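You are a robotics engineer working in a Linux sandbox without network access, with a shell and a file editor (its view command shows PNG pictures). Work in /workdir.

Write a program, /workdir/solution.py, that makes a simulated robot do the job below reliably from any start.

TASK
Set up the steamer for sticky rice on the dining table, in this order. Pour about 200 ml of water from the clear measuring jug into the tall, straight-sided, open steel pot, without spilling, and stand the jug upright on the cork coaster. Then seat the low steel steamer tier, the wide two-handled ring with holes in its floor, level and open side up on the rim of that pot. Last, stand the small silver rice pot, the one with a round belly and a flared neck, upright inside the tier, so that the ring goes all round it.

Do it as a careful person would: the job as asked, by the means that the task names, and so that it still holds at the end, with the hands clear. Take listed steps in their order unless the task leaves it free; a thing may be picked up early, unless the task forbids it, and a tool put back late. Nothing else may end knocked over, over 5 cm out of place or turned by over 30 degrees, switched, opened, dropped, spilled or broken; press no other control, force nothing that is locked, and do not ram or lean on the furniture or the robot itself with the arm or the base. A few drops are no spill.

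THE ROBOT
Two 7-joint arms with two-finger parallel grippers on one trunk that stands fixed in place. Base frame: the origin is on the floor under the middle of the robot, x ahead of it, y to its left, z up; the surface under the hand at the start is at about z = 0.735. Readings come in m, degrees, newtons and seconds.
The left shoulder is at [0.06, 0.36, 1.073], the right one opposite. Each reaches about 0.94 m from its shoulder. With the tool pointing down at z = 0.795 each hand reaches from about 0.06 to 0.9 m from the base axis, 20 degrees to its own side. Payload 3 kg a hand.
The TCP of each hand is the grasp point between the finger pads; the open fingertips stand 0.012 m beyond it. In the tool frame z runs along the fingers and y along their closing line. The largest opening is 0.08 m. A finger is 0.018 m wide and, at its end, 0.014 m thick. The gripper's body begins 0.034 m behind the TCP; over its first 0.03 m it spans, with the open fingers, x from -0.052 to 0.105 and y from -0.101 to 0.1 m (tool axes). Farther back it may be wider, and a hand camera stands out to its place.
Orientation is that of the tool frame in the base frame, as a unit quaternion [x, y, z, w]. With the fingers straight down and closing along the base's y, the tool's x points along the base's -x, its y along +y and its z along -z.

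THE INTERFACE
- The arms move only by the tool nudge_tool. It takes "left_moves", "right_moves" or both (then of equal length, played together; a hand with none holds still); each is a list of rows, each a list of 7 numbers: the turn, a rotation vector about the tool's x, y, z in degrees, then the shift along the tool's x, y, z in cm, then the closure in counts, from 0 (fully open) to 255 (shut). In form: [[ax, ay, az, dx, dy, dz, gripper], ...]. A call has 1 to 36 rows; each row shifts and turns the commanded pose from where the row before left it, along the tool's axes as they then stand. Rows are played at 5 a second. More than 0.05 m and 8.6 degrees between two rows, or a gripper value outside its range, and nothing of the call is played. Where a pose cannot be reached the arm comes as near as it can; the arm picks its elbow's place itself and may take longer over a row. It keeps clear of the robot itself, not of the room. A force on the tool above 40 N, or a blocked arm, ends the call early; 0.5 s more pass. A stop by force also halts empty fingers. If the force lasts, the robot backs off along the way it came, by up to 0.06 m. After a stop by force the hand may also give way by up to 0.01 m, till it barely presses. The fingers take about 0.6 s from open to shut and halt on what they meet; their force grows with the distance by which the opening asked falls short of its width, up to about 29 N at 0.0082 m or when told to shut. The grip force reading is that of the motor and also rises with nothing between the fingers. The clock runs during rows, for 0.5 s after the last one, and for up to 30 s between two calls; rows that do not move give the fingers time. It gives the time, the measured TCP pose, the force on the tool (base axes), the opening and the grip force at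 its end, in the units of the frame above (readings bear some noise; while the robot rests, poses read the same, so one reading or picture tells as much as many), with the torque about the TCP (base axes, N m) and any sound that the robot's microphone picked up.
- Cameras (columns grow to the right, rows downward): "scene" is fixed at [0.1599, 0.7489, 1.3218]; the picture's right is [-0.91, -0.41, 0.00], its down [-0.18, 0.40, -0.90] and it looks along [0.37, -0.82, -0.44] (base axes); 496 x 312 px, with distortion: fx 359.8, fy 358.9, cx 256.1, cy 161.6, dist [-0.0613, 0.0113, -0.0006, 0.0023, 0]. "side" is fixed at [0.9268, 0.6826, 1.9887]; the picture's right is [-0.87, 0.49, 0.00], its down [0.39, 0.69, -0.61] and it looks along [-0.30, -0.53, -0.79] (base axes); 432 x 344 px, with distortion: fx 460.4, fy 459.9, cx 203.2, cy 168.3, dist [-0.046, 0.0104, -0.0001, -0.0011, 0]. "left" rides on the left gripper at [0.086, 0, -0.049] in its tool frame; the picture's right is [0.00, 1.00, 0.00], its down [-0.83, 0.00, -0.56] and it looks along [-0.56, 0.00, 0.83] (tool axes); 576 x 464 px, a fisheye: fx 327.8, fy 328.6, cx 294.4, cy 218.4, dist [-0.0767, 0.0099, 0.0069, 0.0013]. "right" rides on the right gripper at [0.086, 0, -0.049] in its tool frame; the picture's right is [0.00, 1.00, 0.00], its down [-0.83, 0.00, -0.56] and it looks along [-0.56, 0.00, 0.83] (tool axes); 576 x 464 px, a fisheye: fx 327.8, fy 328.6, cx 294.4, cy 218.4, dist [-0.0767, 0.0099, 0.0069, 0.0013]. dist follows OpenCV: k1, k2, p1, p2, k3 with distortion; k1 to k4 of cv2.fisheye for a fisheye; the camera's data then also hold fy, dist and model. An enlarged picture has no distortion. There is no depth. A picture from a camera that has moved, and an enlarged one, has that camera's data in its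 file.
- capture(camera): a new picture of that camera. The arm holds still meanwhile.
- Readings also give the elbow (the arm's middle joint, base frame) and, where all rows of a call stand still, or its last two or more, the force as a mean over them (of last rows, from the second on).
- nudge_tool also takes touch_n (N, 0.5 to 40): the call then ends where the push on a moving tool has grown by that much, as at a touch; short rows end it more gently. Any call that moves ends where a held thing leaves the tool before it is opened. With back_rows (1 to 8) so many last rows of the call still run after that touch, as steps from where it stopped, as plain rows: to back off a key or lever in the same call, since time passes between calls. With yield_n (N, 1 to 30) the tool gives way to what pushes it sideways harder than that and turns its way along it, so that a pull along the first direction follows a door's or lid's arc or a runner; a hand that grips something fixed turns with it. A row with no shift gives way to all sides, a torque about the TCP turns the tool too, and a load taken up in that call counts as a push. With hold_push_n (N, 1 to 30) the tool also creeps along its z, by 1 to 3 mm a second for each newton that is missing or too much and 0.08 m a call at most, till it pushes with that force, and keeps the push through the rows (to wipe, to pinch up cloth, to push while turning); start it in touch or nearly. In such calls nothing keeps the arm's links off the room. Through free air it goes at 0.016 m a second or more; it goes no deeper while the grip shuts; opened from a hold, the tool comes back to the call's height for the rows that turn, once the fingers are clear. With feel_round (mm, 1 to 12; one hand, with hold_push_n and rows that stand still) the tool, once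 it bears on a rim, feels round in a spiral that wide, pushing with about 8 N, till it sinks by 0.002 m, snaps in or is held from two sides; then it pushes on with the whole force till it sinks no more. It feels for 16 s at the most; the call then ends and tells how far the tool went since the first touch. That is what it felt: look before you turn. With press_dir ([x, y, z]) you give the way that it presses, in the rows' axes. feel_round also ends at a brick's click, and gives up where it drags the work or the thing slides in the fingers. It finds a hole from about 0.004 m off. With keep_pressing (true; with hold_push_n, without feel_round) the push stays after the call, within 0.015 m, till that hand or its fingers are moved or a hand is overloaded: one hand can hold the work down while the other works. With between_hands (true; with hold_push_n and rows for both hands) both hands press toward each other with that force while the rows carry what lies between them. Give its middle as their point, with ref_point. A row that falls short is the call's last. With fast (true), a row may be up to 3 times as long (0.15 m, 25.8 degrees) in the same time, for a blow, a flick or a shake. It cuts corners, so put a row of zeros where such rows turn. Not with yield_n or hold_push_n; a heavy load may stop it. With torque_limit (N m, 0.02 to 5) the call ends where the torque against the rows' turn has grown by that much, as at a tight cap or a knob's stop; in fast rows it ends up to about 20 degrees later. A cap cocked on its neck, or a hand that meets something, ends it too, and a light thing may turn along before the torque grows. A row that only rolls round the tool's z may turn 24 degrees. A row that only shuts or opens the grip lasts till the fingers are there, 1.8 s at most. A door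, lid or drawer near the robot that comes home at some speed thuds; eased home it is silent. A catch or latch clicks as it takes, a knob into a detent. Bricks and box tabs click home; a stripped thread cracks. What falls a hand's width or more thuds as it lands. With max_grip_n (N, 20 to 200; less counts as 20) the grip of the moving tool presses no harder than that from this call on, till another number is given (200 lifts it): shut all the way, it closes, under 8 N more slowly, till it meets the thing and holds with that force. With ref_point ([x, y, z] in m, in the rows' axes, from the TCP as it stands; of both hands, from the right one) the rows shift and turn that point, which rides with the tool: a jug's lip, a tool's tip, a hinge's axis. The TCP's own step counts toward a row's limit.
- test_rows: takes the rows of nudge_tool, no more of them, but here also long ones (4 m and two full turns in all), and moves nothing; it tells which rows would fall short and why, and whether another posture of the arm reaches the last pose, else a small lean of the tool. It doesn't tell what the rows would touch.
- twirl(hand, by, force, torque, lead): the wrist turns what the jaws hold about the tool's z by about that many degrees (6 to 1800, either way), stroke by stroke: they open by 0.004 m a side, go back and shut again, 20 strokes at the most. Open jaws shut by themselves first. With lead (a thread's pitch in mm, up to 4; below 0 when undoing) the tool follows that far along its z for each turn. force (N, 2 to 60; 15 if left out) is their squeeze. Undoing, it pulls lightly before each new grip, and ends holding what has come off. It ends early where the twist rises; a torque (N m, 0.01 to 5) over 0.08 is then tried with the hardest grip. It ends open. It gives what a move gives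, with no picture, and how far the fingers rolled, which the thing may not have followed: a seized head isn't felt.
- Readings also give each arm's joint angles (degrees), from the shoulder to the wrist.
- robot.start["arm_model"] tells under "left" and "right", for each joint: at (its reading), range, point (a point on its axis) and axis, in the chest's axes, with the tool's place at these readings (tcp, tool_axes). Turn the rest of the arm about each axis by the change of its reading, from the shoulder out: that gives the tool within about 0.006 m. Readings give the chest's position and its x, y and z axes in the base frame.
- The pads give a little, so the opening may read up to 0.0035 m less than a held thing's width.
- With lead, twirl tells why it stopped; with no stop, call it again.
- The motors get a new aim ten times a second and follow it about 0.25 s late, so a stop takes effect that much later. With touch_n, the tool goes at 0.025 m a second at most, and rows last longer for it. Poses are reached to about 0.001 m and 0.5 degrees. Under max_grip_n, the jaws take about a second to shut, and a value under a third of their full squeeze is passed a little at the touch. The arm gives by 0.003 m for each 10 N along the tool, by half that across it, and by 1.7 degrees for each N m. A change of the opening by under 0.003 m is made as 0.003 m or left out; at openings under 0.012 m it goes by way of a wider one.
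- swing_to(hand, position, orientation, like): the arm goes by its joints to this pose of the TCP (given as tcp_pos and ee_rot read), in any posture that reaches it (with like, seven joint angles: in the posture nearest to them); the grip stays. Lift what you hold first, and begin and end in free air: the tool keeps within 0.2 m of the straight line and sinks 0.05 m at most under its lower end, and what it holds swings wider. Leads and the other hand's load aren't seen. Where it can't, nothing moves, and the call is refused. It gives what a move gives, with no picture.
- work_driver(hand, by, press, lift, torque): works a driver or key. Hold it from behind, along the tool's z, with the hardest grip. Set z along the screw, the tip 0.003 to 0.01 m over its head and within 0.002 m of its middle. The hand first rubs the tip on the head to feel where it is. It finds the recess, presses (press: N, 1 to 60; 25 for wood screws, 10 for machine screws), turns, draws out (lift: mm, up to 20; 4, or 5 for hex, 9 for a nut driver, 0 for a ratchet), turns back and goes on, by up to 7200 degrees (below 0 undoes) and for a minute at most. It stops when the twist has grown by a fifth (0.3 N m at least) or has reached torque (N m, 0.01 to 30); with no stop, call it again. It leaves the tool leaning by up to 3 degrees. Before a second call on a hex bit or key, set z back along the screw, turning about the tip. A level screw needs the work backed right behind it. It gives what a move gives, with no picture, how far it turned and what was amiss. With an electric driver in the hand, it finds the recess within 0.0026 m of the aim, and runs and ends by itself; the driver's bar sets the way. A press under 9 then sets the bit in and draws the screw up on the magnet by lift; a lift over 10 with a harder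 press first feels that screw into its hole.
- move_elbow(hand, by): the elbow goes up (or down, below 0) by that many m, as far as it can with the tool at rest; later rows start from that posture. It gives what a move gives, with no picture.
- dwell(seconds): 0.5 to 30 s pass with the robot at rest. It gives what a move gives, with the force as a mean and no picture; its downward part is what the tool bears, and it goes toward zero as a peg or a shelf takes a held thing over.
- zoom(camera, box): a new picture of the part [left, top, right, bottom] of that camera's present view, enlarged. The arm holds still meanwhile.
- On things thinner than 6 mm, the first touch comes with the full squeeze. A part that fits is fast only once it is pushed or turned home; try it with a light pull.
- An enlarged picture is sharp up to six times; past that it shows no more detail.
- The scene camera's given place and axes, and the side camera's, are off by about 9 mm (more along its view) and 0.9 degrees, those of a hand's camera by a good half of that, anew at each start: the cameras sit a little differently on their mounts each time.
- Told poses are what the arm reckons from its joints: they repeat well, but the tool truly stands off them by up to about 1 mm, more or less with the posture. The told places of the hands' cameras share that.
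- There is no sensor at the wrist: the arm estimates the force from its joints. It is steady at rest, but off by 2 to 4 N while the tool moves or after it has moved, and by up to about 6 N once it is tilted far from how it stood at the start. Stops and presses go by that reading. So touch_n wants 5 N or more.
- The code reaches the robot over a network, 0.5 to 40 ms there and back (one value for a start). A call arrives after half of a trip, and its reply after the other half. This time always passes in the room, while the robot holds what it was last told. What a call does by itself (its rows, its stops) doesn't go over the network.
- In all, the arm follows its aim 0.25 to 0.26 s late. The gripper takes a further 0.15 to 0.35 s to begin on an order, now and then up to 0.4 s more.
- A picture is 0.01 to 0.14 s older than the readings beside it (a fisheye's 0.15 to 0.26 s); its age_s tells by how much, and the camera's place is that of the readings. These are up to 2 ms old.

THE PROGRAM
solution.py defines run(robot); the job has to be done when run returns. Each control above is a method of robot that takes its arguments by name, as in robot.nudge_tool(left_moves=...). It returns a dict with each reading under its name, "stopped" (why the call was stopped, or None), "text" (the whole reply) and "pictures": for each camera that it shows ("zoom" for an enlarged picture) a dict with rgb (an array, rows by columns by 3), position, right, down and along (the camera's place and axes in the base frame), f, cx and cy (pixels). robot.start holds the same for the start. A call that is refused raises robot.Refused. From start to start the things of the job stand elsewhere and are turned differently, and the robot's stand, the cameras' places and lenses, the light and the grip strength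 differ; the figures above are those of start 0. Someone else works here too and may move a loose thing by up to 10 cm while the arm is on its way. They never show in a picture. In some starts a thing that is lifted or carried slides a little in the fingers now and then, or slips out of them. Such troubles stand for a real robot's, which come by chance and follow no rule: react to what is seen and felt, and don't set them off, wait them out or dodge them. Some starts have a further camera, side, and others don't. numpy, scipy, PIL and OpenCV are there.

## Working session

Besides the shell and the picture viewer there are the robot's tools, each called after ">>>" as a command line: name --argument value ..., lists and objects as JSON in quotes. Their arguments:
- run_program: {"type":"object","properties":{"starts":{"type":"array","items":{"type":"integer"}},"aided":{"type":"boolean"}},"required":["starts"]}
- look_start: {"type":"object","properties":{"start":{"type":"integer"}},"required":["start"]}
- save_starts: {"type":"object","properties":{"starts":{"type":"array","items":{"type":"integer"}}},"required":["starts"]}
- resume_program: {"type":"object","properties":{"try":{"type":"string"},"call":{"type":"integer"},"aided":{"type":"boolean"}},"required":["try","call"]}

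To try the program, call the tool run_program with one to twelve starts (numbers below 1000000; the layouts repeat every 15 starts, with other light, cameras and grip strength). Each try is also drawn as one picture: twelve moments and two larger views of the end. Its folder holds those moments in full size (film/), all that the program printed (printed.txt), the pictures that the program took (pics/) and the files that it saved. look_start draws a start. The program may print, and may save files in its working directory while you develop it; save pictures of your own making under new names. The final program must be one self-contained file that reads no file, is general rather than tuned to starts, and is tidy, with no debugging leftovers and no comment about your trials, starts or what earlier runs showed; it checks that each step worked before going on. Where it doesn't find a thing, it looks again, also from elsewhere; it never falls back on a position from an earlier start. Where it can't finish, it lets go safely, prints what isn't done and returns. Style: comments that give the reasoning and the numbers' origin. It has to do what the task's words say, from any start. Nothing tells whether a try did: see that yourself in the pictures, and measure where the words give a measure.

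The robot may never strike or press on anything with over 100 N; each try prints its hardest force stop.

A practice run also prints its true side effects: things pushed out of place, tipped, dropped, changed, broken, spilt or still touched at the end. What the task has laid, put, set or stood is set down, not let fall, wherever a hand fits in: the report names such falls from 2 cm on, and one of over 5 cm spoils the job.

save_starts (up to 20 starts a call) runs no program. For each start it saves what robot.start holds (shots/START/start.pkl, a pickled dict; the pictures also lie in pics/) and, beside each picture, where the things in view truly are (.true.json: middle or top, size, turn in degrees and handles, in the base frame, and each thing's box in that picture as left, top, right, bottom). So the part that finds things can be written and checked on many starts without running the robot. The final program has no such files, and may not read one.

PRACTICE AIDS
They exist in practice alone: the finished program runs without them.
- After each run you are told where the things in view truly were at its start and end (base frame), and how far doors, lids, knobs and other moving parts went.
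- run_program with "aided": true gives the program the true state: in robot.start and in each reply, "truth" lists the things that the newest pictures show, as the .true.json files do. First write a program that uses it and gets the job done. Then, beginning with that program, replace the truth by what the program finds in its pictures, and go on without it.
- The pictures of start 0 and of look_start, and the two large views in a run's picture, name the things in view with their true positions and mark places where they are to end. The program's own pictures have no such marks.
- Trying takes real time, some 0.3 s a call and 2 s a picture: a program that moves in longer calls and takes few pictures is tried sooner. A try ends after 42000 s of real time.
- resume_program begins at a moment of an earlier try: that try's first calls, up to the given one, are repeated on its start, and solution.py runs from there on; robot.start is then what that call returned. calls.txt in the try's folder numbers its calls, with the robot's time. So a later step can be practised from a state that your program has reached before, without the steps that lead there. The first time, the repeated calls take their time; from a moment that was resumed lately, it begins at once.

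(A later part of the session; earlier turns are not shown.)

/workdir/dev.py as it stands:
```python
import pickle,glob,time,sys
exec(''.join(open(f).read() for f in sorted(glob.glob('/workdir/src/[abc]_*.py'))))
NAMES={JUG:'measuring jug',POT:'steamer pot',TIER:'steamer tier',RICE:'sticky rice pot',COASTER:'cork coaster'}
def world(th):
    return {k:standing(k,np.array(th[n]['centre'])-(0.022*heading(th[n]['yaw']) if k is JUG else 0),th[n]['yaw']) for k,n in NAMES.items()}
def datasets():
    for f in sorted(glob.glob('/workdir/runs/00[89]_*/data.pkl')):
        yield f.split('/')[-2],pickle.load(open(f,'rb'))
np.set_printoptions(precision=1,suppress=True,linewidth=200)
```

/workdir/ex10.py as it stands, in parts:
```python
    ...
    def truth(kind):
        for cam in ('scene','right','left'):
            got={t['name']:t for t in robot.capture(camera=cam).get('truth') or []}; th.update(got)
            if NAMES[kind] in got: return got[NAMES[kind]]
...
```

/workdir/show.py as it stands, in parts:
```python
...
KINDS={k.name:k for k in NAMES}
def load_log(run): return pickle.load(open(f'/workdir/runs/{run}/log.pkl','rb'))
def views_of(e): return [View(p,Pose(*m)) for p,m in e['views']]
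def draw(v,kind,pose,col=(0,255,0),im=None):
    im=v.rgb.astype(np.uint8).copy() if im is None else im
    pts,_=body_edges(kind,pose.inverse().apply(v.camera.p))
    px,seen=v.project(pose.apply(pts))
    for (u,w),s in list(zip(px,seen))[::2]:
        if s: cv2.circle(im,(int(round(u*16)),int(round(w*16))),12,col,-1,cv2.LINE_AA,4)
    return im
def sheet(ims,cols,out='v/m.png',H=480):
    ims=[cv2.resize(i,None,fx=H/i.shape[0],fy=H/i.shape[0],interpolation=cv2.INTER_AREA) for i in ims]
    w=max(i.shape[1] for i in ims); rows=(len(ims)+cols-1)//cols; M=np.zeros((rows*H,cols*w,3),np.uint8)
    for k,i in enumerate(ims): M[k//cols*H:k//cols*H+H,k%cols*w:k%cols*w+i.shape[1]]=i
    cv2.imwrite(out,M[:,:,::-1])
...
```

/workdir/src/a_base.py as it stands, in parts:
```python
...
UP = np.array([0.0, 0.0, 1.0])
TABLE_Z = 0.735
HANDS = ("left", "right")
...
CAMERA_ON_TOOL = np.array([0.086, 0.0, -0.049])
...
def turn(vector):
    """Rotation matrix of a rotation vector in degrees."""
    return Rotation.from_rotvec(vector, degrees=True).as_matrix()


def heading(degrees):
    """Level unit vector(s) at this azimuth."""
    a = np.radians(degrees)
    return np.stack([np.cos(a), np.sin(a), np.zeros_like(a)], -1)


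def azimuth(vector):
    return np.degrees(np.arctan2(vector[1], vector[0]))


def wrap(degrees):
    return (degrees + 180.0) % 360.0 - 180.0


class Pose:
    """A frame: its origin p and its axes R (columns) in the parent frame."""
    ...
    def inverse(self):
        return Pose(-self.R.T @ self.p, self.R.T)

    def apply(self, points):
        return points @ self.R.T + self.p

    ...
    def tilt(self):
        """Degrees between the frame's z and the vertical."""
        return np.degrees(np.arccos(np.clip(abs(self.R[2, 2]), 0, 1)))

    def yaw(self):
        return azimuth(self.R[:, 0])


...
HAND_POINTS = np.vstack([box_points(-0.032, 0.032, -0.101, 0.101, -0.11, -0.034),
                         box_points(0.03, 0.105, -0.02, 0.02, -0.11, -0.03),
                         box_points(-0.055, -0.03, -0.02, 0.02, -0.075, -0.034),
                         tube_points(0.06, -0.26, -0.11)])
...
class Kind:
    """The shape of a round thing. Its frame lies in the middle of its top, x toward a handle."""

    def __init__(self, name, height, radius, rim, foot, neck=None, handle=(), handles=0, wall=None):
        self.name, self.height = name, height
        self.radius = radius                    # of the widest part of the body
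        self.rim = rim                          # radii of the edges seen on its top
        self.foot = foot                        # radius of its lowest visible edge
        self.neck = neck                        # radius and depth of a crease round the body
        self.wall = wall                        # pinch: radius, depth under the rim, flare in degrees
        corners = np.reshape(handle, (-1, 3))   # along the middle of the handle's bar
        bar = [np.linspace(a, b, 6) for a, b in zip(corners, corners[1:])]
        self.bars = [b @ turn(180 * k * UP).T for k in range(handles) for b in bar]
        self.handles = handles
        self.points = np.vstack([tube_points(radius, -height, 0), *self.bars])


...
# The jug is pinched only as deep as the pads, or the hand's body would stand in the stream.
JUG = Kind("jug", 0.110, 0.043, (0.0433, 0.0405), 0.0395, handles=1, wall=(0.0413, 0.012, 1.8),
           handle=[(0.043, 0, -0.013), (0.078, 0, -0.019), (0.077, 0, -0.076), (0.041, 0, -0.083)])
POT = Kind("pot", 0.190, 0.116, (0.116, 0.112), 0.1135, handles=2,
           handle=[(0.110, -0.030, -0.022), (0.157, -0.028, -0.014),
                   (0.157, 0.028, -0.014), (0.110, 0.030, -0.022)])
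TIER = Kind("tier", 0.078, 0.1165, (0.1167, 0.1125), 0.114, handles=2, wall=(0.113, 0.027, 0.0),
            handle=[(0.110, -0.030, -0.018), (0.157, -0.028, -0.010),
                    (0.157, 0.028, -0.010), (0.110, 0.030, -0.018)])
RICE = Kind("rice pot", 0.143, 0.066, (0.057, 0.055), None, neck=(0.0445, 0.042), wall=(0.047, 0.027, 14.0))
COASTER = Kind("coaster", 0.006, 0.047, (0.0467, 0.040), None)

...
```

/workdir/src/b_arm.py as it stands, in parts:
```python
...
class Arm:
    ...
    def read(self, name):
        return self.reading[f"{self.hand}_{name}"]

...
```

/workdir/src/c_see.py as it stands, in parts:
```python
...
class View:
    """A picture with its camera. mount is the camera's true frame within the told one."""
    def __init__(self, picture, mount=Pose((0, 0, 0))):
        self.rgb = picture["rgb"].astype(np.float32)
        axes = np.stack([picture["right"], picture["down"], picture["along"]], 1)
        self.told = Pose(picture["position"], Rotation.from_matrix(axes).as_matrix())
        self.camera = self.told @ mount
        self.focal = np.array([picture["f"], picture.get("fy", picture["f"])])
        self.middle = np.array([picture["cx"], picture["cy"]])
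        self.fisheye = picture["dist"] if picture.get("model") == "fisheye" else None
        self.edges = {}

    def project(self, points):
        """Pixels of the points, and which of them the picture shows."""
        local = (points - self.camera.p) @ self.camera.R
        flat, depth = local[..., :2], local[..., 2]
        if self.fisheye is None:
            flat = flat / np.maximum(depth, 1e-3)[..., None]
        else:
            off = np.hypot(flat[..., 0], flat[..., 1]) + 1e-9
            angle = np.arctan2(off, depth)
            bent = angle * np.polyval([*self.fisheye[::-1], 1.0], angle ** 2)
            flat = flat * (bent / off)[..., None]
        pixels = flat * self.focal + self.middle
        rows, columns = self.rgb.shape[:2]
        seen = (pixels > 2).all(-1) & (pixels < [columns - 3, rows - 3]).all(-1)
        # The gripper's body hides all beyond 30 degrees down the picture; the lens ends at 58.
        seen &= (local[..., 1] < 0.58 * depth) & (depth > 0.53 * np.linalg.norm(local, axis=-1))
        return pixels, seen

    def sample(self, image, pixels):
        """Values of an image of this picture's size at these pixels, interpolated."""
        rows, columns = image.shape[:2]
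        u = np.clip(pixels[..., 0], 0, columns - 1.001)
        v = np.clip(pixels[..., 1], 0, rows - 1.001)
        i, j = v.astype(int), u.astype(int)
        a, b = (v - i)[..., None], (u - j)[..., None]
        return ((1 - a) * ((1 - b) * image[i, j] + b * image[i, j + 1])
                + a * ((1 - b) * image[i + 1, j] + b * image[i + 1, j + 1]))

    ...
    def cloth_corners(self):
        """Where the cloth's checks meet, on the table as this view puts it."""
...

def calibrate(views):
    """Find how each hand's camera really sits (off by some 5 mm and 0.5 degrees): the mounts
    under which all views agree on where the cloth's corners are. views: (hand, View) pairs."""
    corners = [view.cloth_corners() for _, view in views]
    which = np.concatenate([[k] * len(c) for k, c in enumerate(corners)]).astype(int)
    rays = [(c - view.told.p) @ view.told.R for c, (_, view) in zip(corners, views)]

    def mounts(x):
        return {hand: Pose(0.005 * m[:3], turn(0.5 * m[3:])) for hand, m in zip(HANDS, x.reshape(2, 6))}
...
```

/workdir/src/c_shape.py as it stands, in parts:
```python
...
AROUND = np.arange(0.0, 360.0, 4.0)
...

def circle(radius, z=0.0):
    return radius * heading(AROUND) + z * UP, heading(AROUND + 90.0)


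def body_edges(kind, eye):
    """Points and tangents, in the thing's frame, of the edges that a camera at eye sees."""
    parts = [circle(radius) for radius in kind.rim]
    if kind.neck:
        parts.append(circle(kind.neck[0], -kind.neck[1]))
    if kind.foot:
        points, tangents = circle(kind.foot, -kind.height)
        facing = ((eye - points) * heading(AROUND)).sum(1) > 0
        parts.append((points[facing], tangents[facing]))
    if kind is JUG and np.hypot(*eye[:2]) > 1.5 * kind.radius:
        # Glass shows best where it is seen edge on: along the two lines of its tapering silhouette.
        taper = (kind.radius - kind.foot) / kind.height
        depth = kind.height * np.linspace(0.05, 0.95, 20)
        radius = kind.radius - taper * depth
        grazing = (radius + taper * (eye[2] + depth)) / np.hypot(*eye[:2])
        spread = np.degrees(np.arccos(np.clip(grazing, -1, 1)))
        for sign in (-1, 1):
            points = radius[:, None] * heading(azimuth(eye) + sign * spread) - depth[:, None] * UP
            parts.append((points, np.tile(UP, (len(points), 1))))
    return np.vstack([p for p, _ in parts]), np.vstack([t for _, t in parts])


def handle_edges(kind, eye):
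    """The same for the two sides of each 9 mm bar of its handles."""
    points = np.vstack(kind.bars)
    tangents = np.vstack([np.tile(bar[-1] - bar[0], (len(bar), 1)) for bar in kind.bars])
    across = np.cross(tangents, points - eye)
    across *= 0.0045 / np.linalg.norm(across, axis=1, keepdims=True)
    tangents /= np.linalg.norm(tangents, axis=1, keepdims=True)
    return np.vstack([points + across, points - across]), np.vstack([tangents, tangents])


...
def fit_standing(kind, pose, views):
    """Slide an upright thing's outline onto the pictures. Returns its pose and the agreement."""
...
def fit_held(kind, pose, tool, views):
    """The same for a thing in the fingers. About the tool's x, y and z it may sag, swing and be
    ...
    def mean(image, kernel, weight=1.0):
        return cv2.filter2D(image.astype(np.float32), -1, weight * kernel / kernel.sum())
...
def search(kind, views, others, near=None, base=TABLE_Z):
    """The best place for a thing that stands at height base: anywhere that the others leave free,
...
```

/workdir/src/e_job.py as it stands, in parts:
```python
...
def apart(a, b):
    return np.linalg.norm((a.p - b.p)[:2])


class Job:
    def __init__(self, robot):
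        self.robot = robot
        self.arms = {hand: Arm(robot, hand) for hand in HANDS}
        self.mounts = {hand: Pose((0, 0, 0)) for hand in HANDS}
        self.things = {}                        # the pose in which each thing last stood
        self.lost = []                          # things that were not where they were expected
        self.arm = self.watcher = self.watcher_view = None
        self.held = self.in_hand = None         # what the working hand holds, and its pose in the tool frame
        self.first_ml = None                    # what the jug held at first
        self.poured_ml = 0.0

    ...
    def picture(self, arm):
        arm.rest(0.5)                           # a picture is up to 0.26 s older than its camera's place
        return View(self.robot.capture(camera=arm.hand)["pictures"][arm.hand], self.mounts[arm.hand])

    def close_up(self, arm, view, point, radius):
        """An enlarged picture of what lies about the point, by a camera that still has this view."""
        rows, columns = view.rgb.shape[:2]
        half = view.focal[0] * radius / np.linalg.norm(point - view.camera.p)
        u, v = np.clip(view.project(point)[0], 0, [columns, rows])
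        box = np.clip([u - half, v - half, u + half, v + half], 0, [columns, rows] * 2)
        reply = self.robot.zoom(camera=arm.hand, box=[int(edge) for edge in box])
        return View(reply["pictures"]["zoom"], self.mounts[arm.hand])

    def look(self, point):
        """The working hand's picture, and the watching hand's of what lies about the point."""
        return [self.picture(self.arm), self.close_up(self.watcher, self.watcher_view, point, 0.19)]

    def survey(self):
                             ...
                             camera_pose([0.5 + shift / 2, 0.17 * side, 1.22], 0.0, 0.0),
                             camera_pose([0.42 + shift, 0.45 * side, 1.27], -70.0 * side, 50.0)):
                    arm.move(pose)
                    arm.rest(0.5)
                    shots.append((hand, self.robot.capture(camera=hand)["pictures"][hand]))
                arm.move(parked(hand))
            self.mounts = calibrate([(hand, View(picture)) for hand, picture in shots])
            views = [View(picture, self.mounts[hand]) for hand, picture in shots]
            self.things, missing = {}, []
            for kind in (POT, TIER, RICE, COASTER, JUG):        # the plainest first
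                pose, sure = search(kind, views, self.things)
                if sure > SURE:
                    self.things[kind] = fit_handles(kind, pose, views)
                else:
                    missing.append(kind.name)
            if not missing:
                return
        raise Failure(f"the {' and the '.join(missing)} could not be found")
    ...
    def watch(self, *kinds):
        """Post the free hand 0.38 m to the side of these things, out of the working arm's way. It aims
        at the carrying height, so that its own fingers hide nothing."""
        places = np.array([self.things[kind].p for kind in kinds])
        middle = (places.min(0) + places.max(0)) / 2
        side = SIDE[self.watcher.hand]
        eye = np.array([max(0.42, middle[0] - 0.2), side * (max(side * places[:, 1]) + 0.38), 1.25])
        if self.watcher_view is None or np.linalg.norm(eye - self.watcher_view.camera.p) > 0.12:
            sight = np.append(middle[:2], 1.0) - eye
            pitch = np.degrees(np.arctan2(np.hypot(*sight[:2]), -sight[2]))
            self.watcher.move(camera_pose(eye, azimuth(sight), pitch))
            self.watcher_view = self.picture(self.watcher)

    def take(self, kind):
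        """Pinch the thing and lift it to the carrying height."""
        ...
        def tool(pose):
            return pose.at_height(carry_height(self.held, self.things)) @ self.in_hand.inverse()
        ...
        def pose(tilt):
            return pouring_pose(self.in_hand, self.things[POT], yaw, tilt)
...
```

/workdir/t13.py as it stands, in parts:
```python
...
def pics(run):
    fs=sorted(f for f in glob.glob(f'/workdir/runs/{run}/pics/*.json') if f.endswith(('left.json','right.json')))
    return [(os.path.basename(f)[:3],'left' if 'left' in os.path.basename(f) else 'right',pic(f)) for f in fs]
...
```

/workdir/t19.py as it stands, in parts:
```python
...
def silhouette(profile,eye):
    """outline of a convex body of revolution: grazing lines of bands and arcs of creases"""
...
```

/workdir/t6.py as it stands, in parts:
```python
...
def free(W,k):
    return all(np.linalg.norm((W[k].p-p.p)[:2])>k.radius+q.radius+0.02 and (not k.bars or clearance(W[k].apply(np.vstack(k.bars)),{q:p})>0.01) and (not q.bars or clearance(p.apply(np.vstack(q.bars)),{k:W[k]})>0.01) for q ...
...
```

```bash
cd /workdir && cp -r src src_bak_022 && python - <<'E'
import re
p='src/a_base.py'; s=open(p).read()
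s=s.replace("def __init__(self, name, height, radius, rim, foot, neck=None, handle=(), handles=0, wall=None):",
"def __init__(self, name, height, radius, rim, foot=None, neck=None, profile=(), wall=None,\n                 handle=(), handles=0):")
s=s.replace("""        self.foot = foot                        # radius of its lowest visible edge
        self.neck = neck                        # radius and depth of a crease round the body
""","""        self.foot = foot                        # radius of its lowest edge, if that shows
        self.neck = neck                        # radius and depth of its narrowest part
        self.profile = profile                  # the same for each bend of its side, if that shows
""")
s=s.replace("""JUG = Kind("jug", 0.110, 0.043, (0.0433, 0.0405), 0.0395, handles=1, wall=(0.0413, 0.012, 1.8),
           handle=""","""JUG = Kind("jug", 0.110, 0.043, (0.0433, 0.0405), profile=[(0.043, 0.0), (0.0395, 0.110)],
           wall=(0.0413, 0.012, 1.8), handles=1,
           handle=""")
s=s.replace("(0.116, 0.112), 0.1135,","(0.116, 0.112), foot=0.1135,").replace("(0.1167, 0.1125), 0.114, handles=2, wall=(0.113, 0.027, 0.0),","(0.1167, 0.1125), foot=0.114, wall=(0.113, 0.027, 0.0), handles=2,")
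s=s.replace("""(0.057, 0.055), None, neck=(0.0445, 0.042), wall=(0.047, 0.027, 14.0))""","""(0.057, 0.055), neck=(0.0445, 0.042), wall=(0.047, 0.027, 14.0),
            profile=[(0.0445, 0.042), (0.0662, 0.068), (0.066, 0.113), (0.046, 0.141)])""")
s=s.replace("(0.0467, 0.040), None)","(0.0467, 0.040))")
open(p,'w').write(s)

p='src/c_shape.py'; s=open(p).read()
a=s.index("def body_edges"); b=s.index("def handle_edges")
s=s[:a]+'''def silhouette(profile, eye):
    """The outline of a stack of cones: the two lines along which each is seen edge on, and the arcs
    of the bends that join them. Returns (points, tangents) for each part."""
    parts, spreads = [], []
    for (r0, d0), (r1, d1) in zip(profile, profile[1:]):
        grazing = (r0 + (r0 - r1) / (d1 - d0) * (eye[2] + d0)) / np.hypot(*eye[:2])
        spreads.append(np.degrees(np.arccos(np.clip(grazing, -1, 1))))
        if abs(grazing) < 1:
            for out in heading(azimuth(eye) + np.array([-1, 1]) * spreads[-1]):
                line = np.linspace(r0 * out - d0 * UP, r1 * out - d1 * UP, round((d1 - d0) / 0.005))
                parts.append((line, np.gradient(line, axis=0) / 0.005))
    off = np.abs(wrap(AROUND - azimuth(eye)))
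    for (radius, depth), above, below in zip(profile[1:], spreads, spreads[1:] + [0.0]):
        parts.append(circle(radius, -depth, (below <= off) & (off < above)))
    return parts


def body_edges(kind, eye):
    """Points and tangents, in the thing's frame, of the edges that a camera at eye sees."""
    def in_line_with_mouth(points):
        crossing = points + (eye - points) * points[:, 2:] / (points[:, 2:] - eye[2])
        return (eye[2] > 0) & (np.hypot(crossing[:, 0], crossing[:, 1]) < kind.rim[0])
    toward_eye = heading(AROUND) @ eye
    parts = [circle(radius) for radius in kind.rim]
    if kind.foot:
        parts.append(circle(kind.foot, -kind.height, toward_eye > kind.foot))
    if kind.neck:                               # seen from outside, or through the mouth
        radius, depth = kind.neck
        shown = (toward_eye > radius) | in_line_with_mouth(circle(radius, -depth)[0])
        parts.append(circle(radius, -depth, shown))
    for points, tangents in silhouette(kind.profile, eye):
        shown = ~in_line_with_mouth(points) | (kind is JUG)     # glass hides nothing
        parts.append((points[shown], tangents[shown]))
    return np.vstack([p for p, _ in parts]), np.vstack([t for _, t in parts])


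'''+s[b:]
s=s.replace('''def circle(radius, z=0.0):
    return radius * heading(AROUND) + z * UP, heading(AROUND + 90.0)''','''def circle(radius, z=0.0, part=slice(None)):
    """Points and tangents of a level circle, or of a part of it."""
    return radius * heading(AROUND[part]) + z * UP, heading(AROUND[part] + 90.0)''')
open(p,'w').write(s)
E
cat > t20.py <<'E'
from show import *
def terr(kind,pose,truth):
    t=truth[NAMES[kind]]; c=pose.apply(np.array([0,0,-kind.height/2]))
    tc=np.array(t['centre'])-(0.022*heading(t['yaw']) if kind is JUG else 0)
    return np.linalg.norm(1000*(c-tc))
res={}
for run in sorted(glob.glob('runs/022_start*')):
    L=load_log(run.split('/')[1])
    for i,e in enumerate(L):
        if e['kind']!=sys.argv[1] or not e['views'] or e['tag'] not in ('stand','held'): continue
        k=KINDS[e['kind']]; V=views_of(e); st=Pose(*e['start']); t0=time.time()
        p,a=fit_standing(k,st,V) if e['tag']=='stand' else fit_held(k,st,Pose(*e['tool']),V)
        old=terr(k,Pose(*e['pose']),e['truth']); new=terr(k,p,e['truth'])
        key=e['tag']+(' wrong place' if old>25 else '')
        res.setdefault(key,[]).append([old,new,e['a'],a,time.time()-t0])
        if old<25 and (a<0.24 or new>6): print(run,i,e['tag'],np.round(res[key][-1],2).tolist(),flush=True)
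for k,r in res.items(): r=np.array(r); print(k,len(r),'mean',np.round(r.mean(0),2).tolist(),'min',np.round(r.min(0),2).tolist(),'max',np.round(r.max(0),2).tolist())
E
(timeout 570 python t20.py "rice pot" > /tmp/r.txt &  timeout 570 python t20.py jug > /tmp/j.txt; wait); cat /tmp/r.txt /tmp/j.txt
```

```text
runs/022_start36 44 held [6.76, 6.71, 0.22, 0.23, 1.61]
runs/022_start56 36 stand [1.44, 1.44, 0.14, 0.21, 0.21]
runs/022_start56 42 stand [4.77, 1.36, 0.16, 0.19, 0.22]
runs/022_start56 47 stand [1.81, 2.5, 0.15, 0.23, 0.24]
runs/022_start56 53 stand [2.2, 1.32, 0.13, 0.19, 0.2]
runs/022_start56 58 stand [1.54, 0.94, 0.14, 0.21, 0.19]
stand 71 mean [2.15, 2.01, 0.39, 0.41, 0.21] min [0.55, 0.52, 0.13, 0.19, 0.18] max [4.77, 3.64, 0.56, 0.57, 0.24]
held 33 mean [2.21, 1.74, 0.31, 0.38, 1.66] min [0.69, 0.49, 0.19, 0.23, 1.55] max [10.93, 6.71, 0.41, 0.53, 1.78]
stand wrong place 7 mean [110.25, 111.44, 0.09, 0.08, 0.23] min [68.95, 68.88, 0.02, 0.0, 0.21] max [141.12, 140.88, 0.11, 0.1, 0.25]
runs/022_start36 13 held [5.47, 6.15, 0.29, 0.29, 1.02]
runs/022_start36 14 held [5.95, 6.04, 0.29, 0.29, 1.0]
runs/022_start55 12 stand [2.51, 2.53, 0.22, 0.22, 0.15]
runs/022_start64 15 held [4.85, 6.79, 0.52, 0.51, 1.03]
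stand 53 mean [2.7, 2.77, 0.4, 0.41, 0.17] min [0.28, 0.7, 0.22, 0.22, 0.15] max [4.91, 4.93, 0.58, 0.57, 0.2]
held 48 mean [3.12, 3.17, 0.45, 0.45, 1.0] min [0.99, 0.89, 0.28, 0.27, 0.9] max [5.95, 6.79, 0.59, 0.57, 1.08]
stand wrong place 1 mean [59.79, 59.19, 0.24, 0.24, 0.17] min [59.79, 59.19, 0.24, 0.24, 0.17] max [59.79, 59.19, 0.24, 0.24, 0.17]
```

```bash
cd /workdir && grep -h -B1 -A3 "stand jug.*a0.24" runs/022*/log.txt | cut -c1-200 | head -30; echo; grep -h "stand" runs/0{14,18,21,22}*/log.txt | python -c "
import sys,re,numpy as np
R={}
for l in sys.stdin:
    m=re.search(r'stand (.*) L\d+ .* a(-?[\d.]+) (\[.*?\])? ?err \[(.*?)\]',l)
    if not m or not m[3]: continue
    e=np.array(m[4].split(),float); d=np.hypot(*e[:2])
    R.setdefault((m[1],d>50 if m[1]=='jug' else d>20),[]).append(float(m[2]))
for k,v in sorted(R.items()): v=np.sort(v); print(k,len(v),v[:6],v[-6:])
"
```

```text
[91 #45 r176]   stand jug L12 0.5148 0.0931 0.845 d2.1 a0.22 [0.39, 0.12] err [ 1.1 -2.3 -0. ] yaw +0 tilt 0/0.0
[91 #45 r178]   stand jug L13 0.4922 0.1512 0.845 d2.3 a0.24 [0.18, 0.26] err [-7.8 76.2 -0. ] yaw +68 tilt 0/0.0
[102 #51 r233]   held jug L14 a0.32 [0.48, 0.23] axis [1.1 2. ] r 41.5 depth 12.8 x -2.6 open 0.005 err [ 1.4 -2.2  1.1] yaw -0 tilt 0/1.0
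[106 #55 r244]   held jug L15 a0.32 [0.5, 0.21] axis [1.2 2.1] r 41.4 depth 12.8 x -2.8 open 0.005 err [ 1.4 -2.3  1.1] yaw +0 tilt 0/1.1
[106 #55 r245]   water L16 273 ml a0.35 ['279 0.44', '273 0.33']

('coaster', np.False_) 79 [0.19 0.2  0.2  0.2  0.22 0.22] [0.62 0.63 0.63 0.63 0.64 0.64]
('coaster', np.True_) 23 [0.03 0.04 0.05 0.05 0.05 0.05] [0.08 0.09 0.09 0.09 0.1  0.1 ]
('jug', np.False_) 104 [0.22 0.22 0.23 0.25 0.26 0.26] [0.53 0.54 0.54 0.56 0.57 0.58]
('jug', np.True_) 3 [0.24 0.24 0.26] [0.24 0.24 0.26]
('pot', np.False_) 65 [0.26 0.26 0.26 0.26 0.27 0.27] [0.35 0.35 0.35 0.36 0.36 0.38]
('rice pot', np.False_) 118 [0.13 0.14 0.14 0.15 0.16 0.2 ] [0.65 0.65 0.65 0.65 0.66 0.68]
('rice pot', np.True_) 67 [0.02 0.05 0.07 0.07 0.07 0.07] [0.23 0.23 0.23 0.26 0.29 0.3 ]
('tier', np.False_) 163 [0.24 0.24 0.26 0.26 0.29 0.32] [0.71 0.71 0.71 0.71 0.72 0.73]
('tier', np.True_) 4 [0.03 0.06 0.06 0.07] [0.03 0.06 0.06 0.07]grep: runs/018*/log.txt: No such file or directory
grep: runs/021*/log.txt: No such file or directory
```

```bash
cd /workdir && grep "stand rice" runs/014*/log.txt | grep -E "a0\.(2[0-9]|30)" | cut -c1-190 | tail -22; grep "stand jug" runs/0{14,22}*/log.txt | grep -E "a0\.2[2-6]" | cut -c1-190;  python show.py 022_start55 12 13
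```

```text
runs/014_start33/log.txt:[231 #152 r567]   stand rice pot L50 0.8189 0.3434 0.878 d1.8 a0.23 [0.44, 0.0] err [351.9 446.4 743.5] yaw +0 tilt 90/0.0
runs/014_start33/log.txt:[258 #170 r662]   stand rice pot L62 0.8192 0.3437 0.878 d1.9 a0.23 [0.45, 0.0] err [352.2 446.7 743.5] yaw +0 tilt 90/0.0
runs/014_start33/log.txt:[300 #198 r798]   stand rice pot L78 0.7586 0.6916 0.878 d30.7 a0.21 [0.0, 0.3] err [291.6 794.6 743.5] yaw +0 tilt 90/0.0
runs/014_start33/log.txt:[305 #202 r817]   stand rice pot L82 0.7585 0.6918 0.878 d30.6 a0.20 [0.0, 0.28] err [291.5 794.8 743.5] yaw +0 tilt 90/0.0
runs/014_start33/log.txt:[312 #206 r843]   stand rice pot L86 0.8191 0.3439 0.878 d2.1 a0.23 [0.44, 0.0] err [352.1 446.9 743.5] yaw +0 tilt 90/0.0
runs/014_start36/log.txt:[205 #131 r414]   stand rice pot L39 0.5978 0.3393 0.878 d2.5 a0.30 [0.22, 0.34] err [-1.2  0.3  0.5] yaw +0 tilt 0/0.0
runs/014_start36/log.txt:[224 #144 r475]   stand rice pot L42 0.7735 0.4014 0.878 d1.5 a0.26 [0.25, 0.27] err [ 326.5 -251.6  743.5] yaw +0 tilt 90/0.0
runs/014_start36/log.txt:[230 #148 r497]   stand rice pot L46 0.2224 0.3445 0.878 d8.7 a0.29 [0.58, 0.0] err [-224.6 -308.5  743.5] yaw +0 tilt 90/0.0
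runs/014_start36/log.txt:[237 #152 r525]   stand rice pot L50 0.2239 0.3644 0.878 d0.4 a0.30 [0.59, 0.0] err [-223.1 -288.6  743.5] yaw +0 tilt 90/0.0
runs/014_start41/log.txt:[198 #131 r423]   stand rice pot L36 0.6820 0.3847 0.878 d2.9 a0.20 [0.08, 0.25] err [-2.  -0.3  0.5] yaw +0 tilt 0/0.0
runs/014_start41/log.txt:[198 #131 r424]   stand rice pot L37 0.6820 0.3847 0.878 d0.7 a0.20 [0.08, 0.24] err [-2.  -0.3  0.5] yaw +0 tilt 0/0.0
runs/014_start34/log.txt:[87 #45 r169]   stand jug L12 0.4898 -0.0606 0.845 d4.3 a0.24 [0.11, 0.29] err [ 11.8 -50.6  -0. ] yaw -90 tilt 0/0.0
runs/014_start36/log.txt:[89 #45 r175]   stand jug L11 0.4638 -0.0568 0.845 d2.2 a0.25 [0.39, 0.19] err [-3.   3.1 -0. ] yaw +1 tilt 0/0.0
runs/014_start36/log.txt:[89 #45 r177]   stand jug L12 0.4372 -0.0498 0.845 d2.5 a0.23 [0.14, 0.26] err [10.2 -2.8 -0. ] yaw -143 tilt 0/0.0
runs/014_start40/log.txt:[85 #41 r185]   stand jug L10 0.5146 0.0973 0.845 d2.3 a0.26 [0.27, 0.25] err [ 1.8  1.9 -0. ] yaw +0 tilt 0/0.0
runs/014_start40/log.txt:[85 #41 r187]   stand jug L11 0.5146 0.0973 0.845 d5.4 a0.26 [0.27, 0.25] err [15.6 22.3 -0. ] yaw +68 tilt 0/0.0
runs/014_start40/log.txt:[92 #45 r199]   stand jug L12 0.5143 0.0973 0.845 d2.3 a0.22 [0.31, 0.17] err [ 1.6  1.9 -0. ] yaw +0 tilt 0/0.0
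runs/014_start40/log.txt:[92 #45 r201]   stand jug L13 0.4898 0.1248 0.845 d2.3 a0.26 [0.12, 0.33] err [-9.2 49.8 -0. ] yaw +68 tilt 0/0.0
runs/022_start55/log.txt:[91 #45 r176]   stand jug L12 0.5148 0.0931 0.845 d2.1 a0.22 [0.39, 0.12] err [ 1.1 -2.3 -0. ] yaw +0 tilt 0/0.0
runs/022_start55/log.txt:[91 #45 r178]   stand jug L13 0.4922 0.1512 0.845 d2.3 a0.24 [0.18, 0.26] err [-7.8 76.2 -0. ] yaw +68 tilt 0/0.0
[(464, 576, 3), (576, 576, 3)]
```

View /workdir/v/m.png

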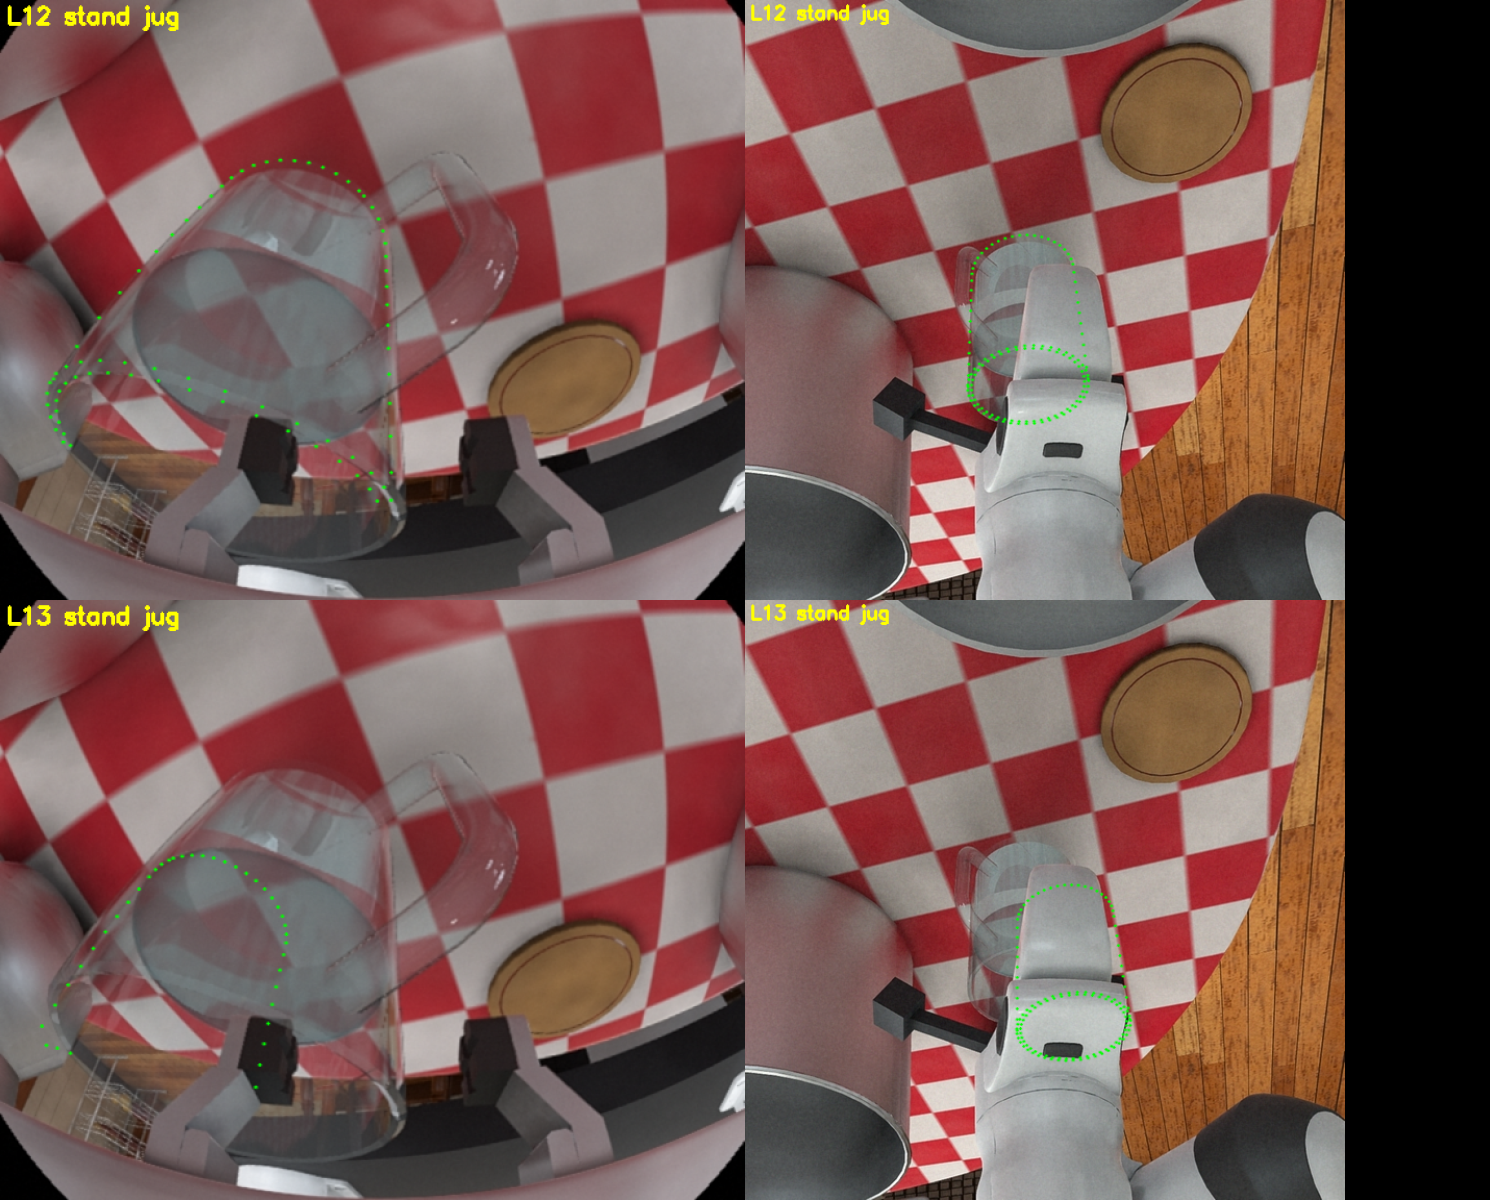

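```bash
cd /workdir && python - <<'E'
p='src/c_see.py'; s=open(p).read()
s=s.replace("""        self.camera = self.told @ mount
""","""        self.mount, self.camera = mount, self.told @ mount
""")
s=s.replace("""        self.edges = {}

    def project""","""        self.edges = {}
        self.free = np.ones(self.rgb.shape[:2], np.uint8)

    def project""")
s=s.replace("""        rows, columns = self.rgb.shape[:2]
        seen = (pixels > 2).all(-1) & (pixels < [columns - 3, rows - 3]).all(-1)
""","""        rows, columns = self.rgb.shape[:2]
        inside = np.clip(pixels, 2, [columns - 3, rows - 3])
        seen = (inside == pixels).all(-1) & (self.free[inside[..., 1].astype(int), inside[..., 0].astype(int)] > 0)
""")
s=s.replace("""    def sample(self, image, pixels):""",'''    def blank_out(self, points):
        """Disregard the part of the picture that a body covers, given as points 1 cm apart."""
        radii = 0.007 * self.focal[0] / np.linalg.norm(points - self.camera.p, axis=1)
        for (u, v), radius in zip(self.project(points)[0].round().astype(int), radii):
            cv2.circle(self.free, (u, v), round(radius), 0, -1)

    def sample(self, image, pixels):''')
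a=s.index("def calibrate")
s=s[:a]+'''def meet_table(camera, rays):
    """Where rays, given in the camera's frame, meet the table."""
    way = rays @ camera.R.T
    return camera.p[:2] + way[:, :2] * (TABLE_Z - camera.p[2]) / way[:, 2:]


def calibrate(views):
    """Find how each hand's camera really sits (off by some 5 mm and 0.5 degrees): the mounts
    under which all views agree on where the cloth's corners are. views: (hand, View) pairs."""
    rays = [view.told.inverse().apply(view.cloth_corners()) for _, view in views]
    which = np.concatenate([[k] * len(ray) for k, ray in enumerate(rays)])

    def mounts(x):
        return {hand: Pose(0.005 * m[:3], turn(0.5 * m[3:])) for hand, m in zip(HANDS, x.reshape(2, 6))}

    def on_table(x):
        mount = mounts(x)
        return np.vstack([meet_table(view.told @ mount[hand], ray) for ray, (hand, view) in zip(rays, views)])

    def errors(x, i, j):
        places = on_table(x)
        return np.concatenate([(places[i] - places[j]).ravel() / 0.001, x])

    x = np.zeros(12)
    for gate in (0.025, 0.005):                 # first under half a check, then tight
        places = on_table(x)
        close = np.linalg.norm(places[:, None] - places, axis=2) < gate
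        i, j = np.nonzero(close & (which[:, None] < which))
        x = least_squares(errors, x, args=(i, j), loss="soft_l1").x
    return mounts(x)


def align(view, known):
    """Correct a view so that it puts the cloth's corners where they are known to be. The arm errs by a
    millimetre and a tenth of a degree or two with its posture, and a far, slanting view enlarges that."""
    corners = view.cloth_corners()
    i, j = np.nonzero(np.linalg.norm(corners[:, None] - known, axis=2) < 0.02)
    rays = view.camera.inverse().apply(corners[i])

    def mount(x):
        return view.mount @ Pose(0.001 * x[:3], turn(0.1 * x[3:]))

    def errors(x):
        return np.concatenate([(meet_table(view.told @ mount(x), rays) - known[j, :2]).ravel() / 0.002, x])
    view.mount = mount(least_squares(errors, np.zeros(6), loss="soft_l1").x)
    view.camera = view.told @ view.mount


'''
open(p,'w').write(s)

p='src/e_job.py'; s=open(p).read()
s=s.replace("""        return View(reply["pictures"]["zoom"], self.mounts[arm.hand])""","""        return View(reply["pictures"]["zoom"], view.mount)""")
s=s.replace("""        return [self.picture(self.arm), self.close_up(self.watcher, self.watcher_view, point, 0.19)]
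""","""        views = [self.picture(self.arm), self.close_up(self.watcher, self.watcher_view, point, 0.19)]
        views[1].blank_out(self.arm.pose().apply(HAND_POINTS))
        return views
""")
s=s.replace("""            self.things, missing = {}, []
""","""            self.corners = np.vstack([view.cloth_corners() for view in views])
            self.things, missing = {}, []
""")
s=s.replace("""        self.things = {}                        # the pose""","""        self.corners = None                     # of the cloth's checks
        self.things = {}                        # the pose""")
s=s.replace("""            self.watcher_view = self.picture(self.watcher)
""","""            self.watcher_view = self.picture(self.watcher)
            align(self.watcher_view, self.corners)
""")
open(p,'w').write(s)
E
cat > t21.py <<'E'
from t13 import *
def terr(kind,pose,truth):
    t=truth[NAMES[kind]]; c=pose.apply(np.array([0,0,-kind.height/2]))
    tc=np.array(t['centre'])-(0.022*heading(t['yaw']) if kind is JUG else 0)
    return np.linalg.norm(1000*(c-tc))
CAM=Pose(CAMERA_ON_TOOL,np.stack([[0,1,0],[-np.cos(np.radians(34.2)),0,-np.sin(np.radians(34.2))],[-np.sin(np.radians(34.2)),0,np.cos(np.radians(34.2))]],1))
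def entries(run):
    P=pics(run); S=P[:10]
    M=calibrate([(h,View(p)) for _,h,p in S]); known=np.vstack([View(p,M[h]).cloth_corners() for _,h,p in S])
    L=load_log(run); cache={}; tool=None
    for i,e in enumerate(L):
        if not e['views'] or e['tag'] not in ('stand','held'): continue
        V=views_of(e)
        if len(V)==2: tool=V[0].told@CAM.inverse()
        zp=e['views'][-1][0]; n,h,p=min(P,key=lambda q:np.linalg.norm(np.array(q[2]['position'])-zp['position']))
        if n not in cache: w=View(p,M[h]); align(w,known); cache[n]=w.mount
        V[-1]=View(zp,cache[n]); V[-1].blank_out(tool.apply(HAND_POINTS))
        yield i,e,V
if __name__=='__main__':
  res={}
  for run in sys.argv[1:]:
    for i,e,V in entries(run):
        k=KINDS[e['kind']]; st=Pose(*e['start']); t0=time.time()
        p,a=fit_standing(k,st,V) if e['tag']=='stand' else fit_held(k,st,Pose(*e['tool']),V)
        old=terr(k,Pose(*e['pose']),e['truth']); new=terr(k,p,e['truth'])
        key=(k.name,e['tag']+(' wrong place' if old>25 else ''))
        res.setdefault(key,[]).append([old,new,e['a'],a,time.time()-t0])
        if old<25 and (a<0.26 or new>6): print(run,i,k.name,e['tag'],np.round(res[key][-1],2).tolist(),flush=True)
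  for k,r in sorted(res.items()): r=np.array(r); print(k,len(r),'mean',np.round(r.mean(0),2).tolist(),'min',np.round(r.min(0),2).tolist(),'max',np.round(r.max(0),2).tolist())
E
(timeout 570 python t21.py 022_start{33,36,55,56,57,58} > /tmp/r.txt 2>&1 &  timeout 570 python t21.py 022_start{59,61,62,64,65,67} > /tmp/j.txt 2>&1; wait); cat /tmp/r.txt /tmp/j.txt
```

```text
022_start33 18 coaster stand [1.45, 1.27, 0.23, 0.24, 0.15]
022_start33 22 coaster stand [2.0, 2.18, 0.22, 0.22, 0.15]
022_start36 11 jug stand [3.56, 4.03, 0.27, 0.21, 0.2]
022_start36 12 jug stand [3.51, 4.13, 0.27, 0.22, 0.17]
022_start36 44 rice pot held [6.76, 3.07, 0.22, 0.25, 1.69]
022_start56 36 rice pot stand [1.44, 1.23, 0.14, 0.26, 0.26]
022_start56 42 rice pot stand [4.77, 0.77, 0.16, 0.26, 0.25]
022_start56 53 rice pot stand [2.2, 0.97, 0.13, 0.26, 0.25]
022_start56 58 rice pot stand [1.54, 1.02, 0.14, 0.25, 0.23]
022_start57 13 jug held [5.4, 6.89, 0.47, 0.54, 1.13]
022_start57 15 jug held [4.89, 8.62, 0.54, 0.48, 1.09]
('coaster', 'stand') 20 mean [1.24, 1.33, 0.36, 0.37, 0.15] min [0.23, 0.36, 0.2, 0.22, 0.14] max [2.58, 2.59, 0.64, 0.65, 0.16]
('coaster', 'stand wrong place') 7 mean [129.81, 131.14, 0.07, 0.08, 0.16] min [122.47, 122.96, 0.05, 0.04, 0.14] max [162.2, 168.63, 0.1, 0.12, 0.17]
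('jug', 'held') 24 mean [3.21, 3.32, 0.43, 0.5, 1.12] min [1.09, 1.2, 0.28, 0.4, 1.05] max [5.95, 8.62, 0.54, 0.65, 1.21]
('jug', 'stand') 29 mean [2.61, 2.57, 0.39, 0.42, 0.19] min [0.98, 0.05, 0.22, 0.21, 0.16] max [4.01, 4.13, 0.57, 0.57, 0.24]
('jug', 'stand wrong place') 1 mean [59.79, 66.32, 0.24, 0.13, 0.16] min [59.79, 66.32, 0.24, 0.13, 0.16] max [59.79, 66.32, 0.24, 0.13, 0.16]
('pot', 'stand') 17 mean [2.82, 1.18, 0.29, 0.33, 0.08] min [0.21, 0.27, 0.26, 0.3, 0.07] max [9.17, 1.87, 0.35, 0.42, 0.09]
('rice pot', 'held') 15 mean [2.6, 1.85, 0.3, 0.42, 1.79] min [0.69, 0.66, 0.19, 0.25, 1.67] max [10.93, 5.3, 0.39, 0.5, 2.0]
('rice pot', 'stand') 43 mean [2.11, 1.77, 0.38, 0.42, 0.23] min [0.55, 0.77, 0.13, 0.25, 0.2] max [4.77, 3.0, 0.56, 0.59, 0.27]
('rice pot', 'stand wrong place') 6 mean [117.13, 119.19, 0.1, 0.09, 0.26] min [111.49, 113.75, 0.08, 0.06, 0.25] max [141.12, 140.85, 0.11, 0.11, 0.27]
('tier', 'held') 18 mean [2.54, 2.41, 0.45, 0.55, 0.77] min [1.01, 0.9, 0.36, 0.46, 0.68] max [6.61, 5.66, 0.55, 0.64, 0.84]
('tier', 'stand') 48 mean [2.62, 1.7, 0.52, 0.55, 0.14] min [0.36, 0.45, 0.24, 0.37, 0.08] max [13.66, 4.29, 0.71, 0.7, 0.17]
('tier', 'stand wrong place') 2 mean [50.54, 40.62, 0.07, 0.09, 0.17] min [47.12, 30.0, 0.06, 0.06, 0.17] max [53.95, 51.23, 0.07, 0.12, 0.18]
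022_start59 18 coaster stand [1.35, 1.18, 0.23, 0.25, 0.15]
022_start59 19 coaster stand [1.35, 1.16, 0.23, 0.25, 0.15]
022_start64 15 jug held [4.85, 6.94, 0.52, 0.51, 1.11]
022_start64 18 coaster stand [1.92, 1.08, 0.26, 0.25, 0.15]
022_start67 18 coaster stand [0.52, 6.81, 0.22, 0.21, 0.17]
022_start67 19 coaster stand [0.54, 6.76, 0.22, 0.21, 0.16]
('coaster', 'stand') 20 mean [1.39, 1.88, 0.37, 0.38, 0.15] min [0.52, 0.28, 0.22, 0.21, 0.14] max [3.96, 6.81, 0.63, 0.63, 0.17]
('coaster', 'stand wrong place') 4 mean [124.31, 124.08, 0.07, 0.08, 0.15] min [123.29, 123.2, 0.06, 0.05, 0.14] max [124.94, 124.6, 0.09, 0.1, 0.16]
('jug', 'held') 24 mean [3.02, 3.17, 0.46, 0.51, 1.11] min [0.99, 0.72, 0.31, 0.35, 1.0] max [4.99, 6.94, 0.59, 0.67, 1.33]
('jug', 'stand') 24 mean [2.81, 3.11, 0.43, 0.47, 0.18] min [0.28, 0.43, 0.3, 0.36, 0.15] max [4.91, 4.96, 0.58, 0.57, 0.2]
('pot', 'stand') 17 mean [1.65, 1.35, 0.3, 0.32, 0.08] min [1.08, 0.76, 0.26, 0.26, 0.08] max [2.06, 1.74, 0.36, 0.38, 0.09]
('rice pot', 'held') 18 mean [1.89, 1.65, 0.33, 0.44, 1.79] min [1.52, 1.0, 0.23, 0.33, 1.64] max [2.8, 2.31, 0.41, 0.54, 1.92]
('rice pot', 'stand') 28 mean [2.22, 1.55, 0.42, 0.46, 0.23] min [0.56, 0.74, 0.26, 0.33, 0.2] max [3.65, 2.63, 0.56, 0.58, 0.27]
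('rice pot', 'stand wrong place') 1 mean [68.95, 68.83, 0.02, 0.01, 0.23] min [68.95, 68.83, 0.02, 0.01, 0.23] max [68.95, 68.83, 0.02, 0.01, 0.23]
('tier', 'held') 18 mean [3.53, 3.4, 0.43, 0.54, 0.76] min [1.46, 0.96, 0.35, 0.46, 0.71] max [5.95, 5.79, 0.52, 0.6, 0.85]
('tier', 'stand') 36 mean [1.89, 1.57, 0.56, 0.59, 0.13] min [0.21, 0.29, 0.33, 0.41, 0.08] max [3.62, 3.5, 0.7, 0.72, 0.17]
```

```bash
cd /workdir && cat > t22.py <<'E'
from t21 import *
ims=[]
for run,idx in (('022_start57',(13,15)),('022_start64',(15,)),('022_start36',(11,))):
  for i,e,V in entries(run):
    if i in idx:
        k=KINDS[e['kind']]; st=Pose(*e['start']); p,a=fit_standing(k,st,V) if e['tag']=='stand' else fit_held(k,st,Pose(*e['tool']),V)
        print(run,i,e['truth']['measuring jug'],1000*p.apply(np.array([0,0,-0.055])),p.tilt(),p.yaw())
        for v in V:
            im=(v.rgb*(0.6+0.4*v.free[...,None])).astype(np.uint8); ims.append(draw(v,k,p,im=im))
sheet(ims,4,H=440)
E
python t22.py
```

```text
022_start57 13 {'name': 'measuring jug', 'centre': [0.396, -0.022, 1.009], 'size': [0.13, 0.086, 0.11], 'yaw': 90.0, 'tilt': 0, 'foot_top_z': [0.954, 1.065], 'handles': [[0.396, 0.035, 1.018]]} [ 395.9  -44.6 1015.9] 3.687954322652848 93.74149796393043
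022_start57 15 {'name': 'measuring jug', 'centre': [0.442, 0.128, 1.004], 'size': [0.13, 0.086, 0.11], 'yaw': -140.0, 'tilt': 2, 'foot_top_z': [0.946, 1.061], 'handles': [[0.397, 0.091, 1.011]]} [ 457.5  141.2 1012.5] 1.187959761768271 -138.808886818932
022_start64 15 {'name': 'measuring jug', 'centre': [0.446, 0.075, 1.007], 'size': [0.13, 0.086, 0.11], 'yaw': -123.0, 'tilt': 1, 'foot_top_z': [0.951, 1.063], 'handles': [[0.415, 0.027, 1.015]]} [ 455.2   91.7 1013.1] 3.575699290634332 -125.16917610868022
022_start36 11 {'name': 'measuring jug', 'centre': [0.449, -0.047, 0.79], 'size': [0.13, 0.086, 0.11], 'yaw': 143.0, 'tilt': 0, 'foot_top_z': [0.735, 0.845], 'handles': [[0.404, -0.012, 0.799]]} [462.8 -58.8 790. ] 0.0 146.0
```

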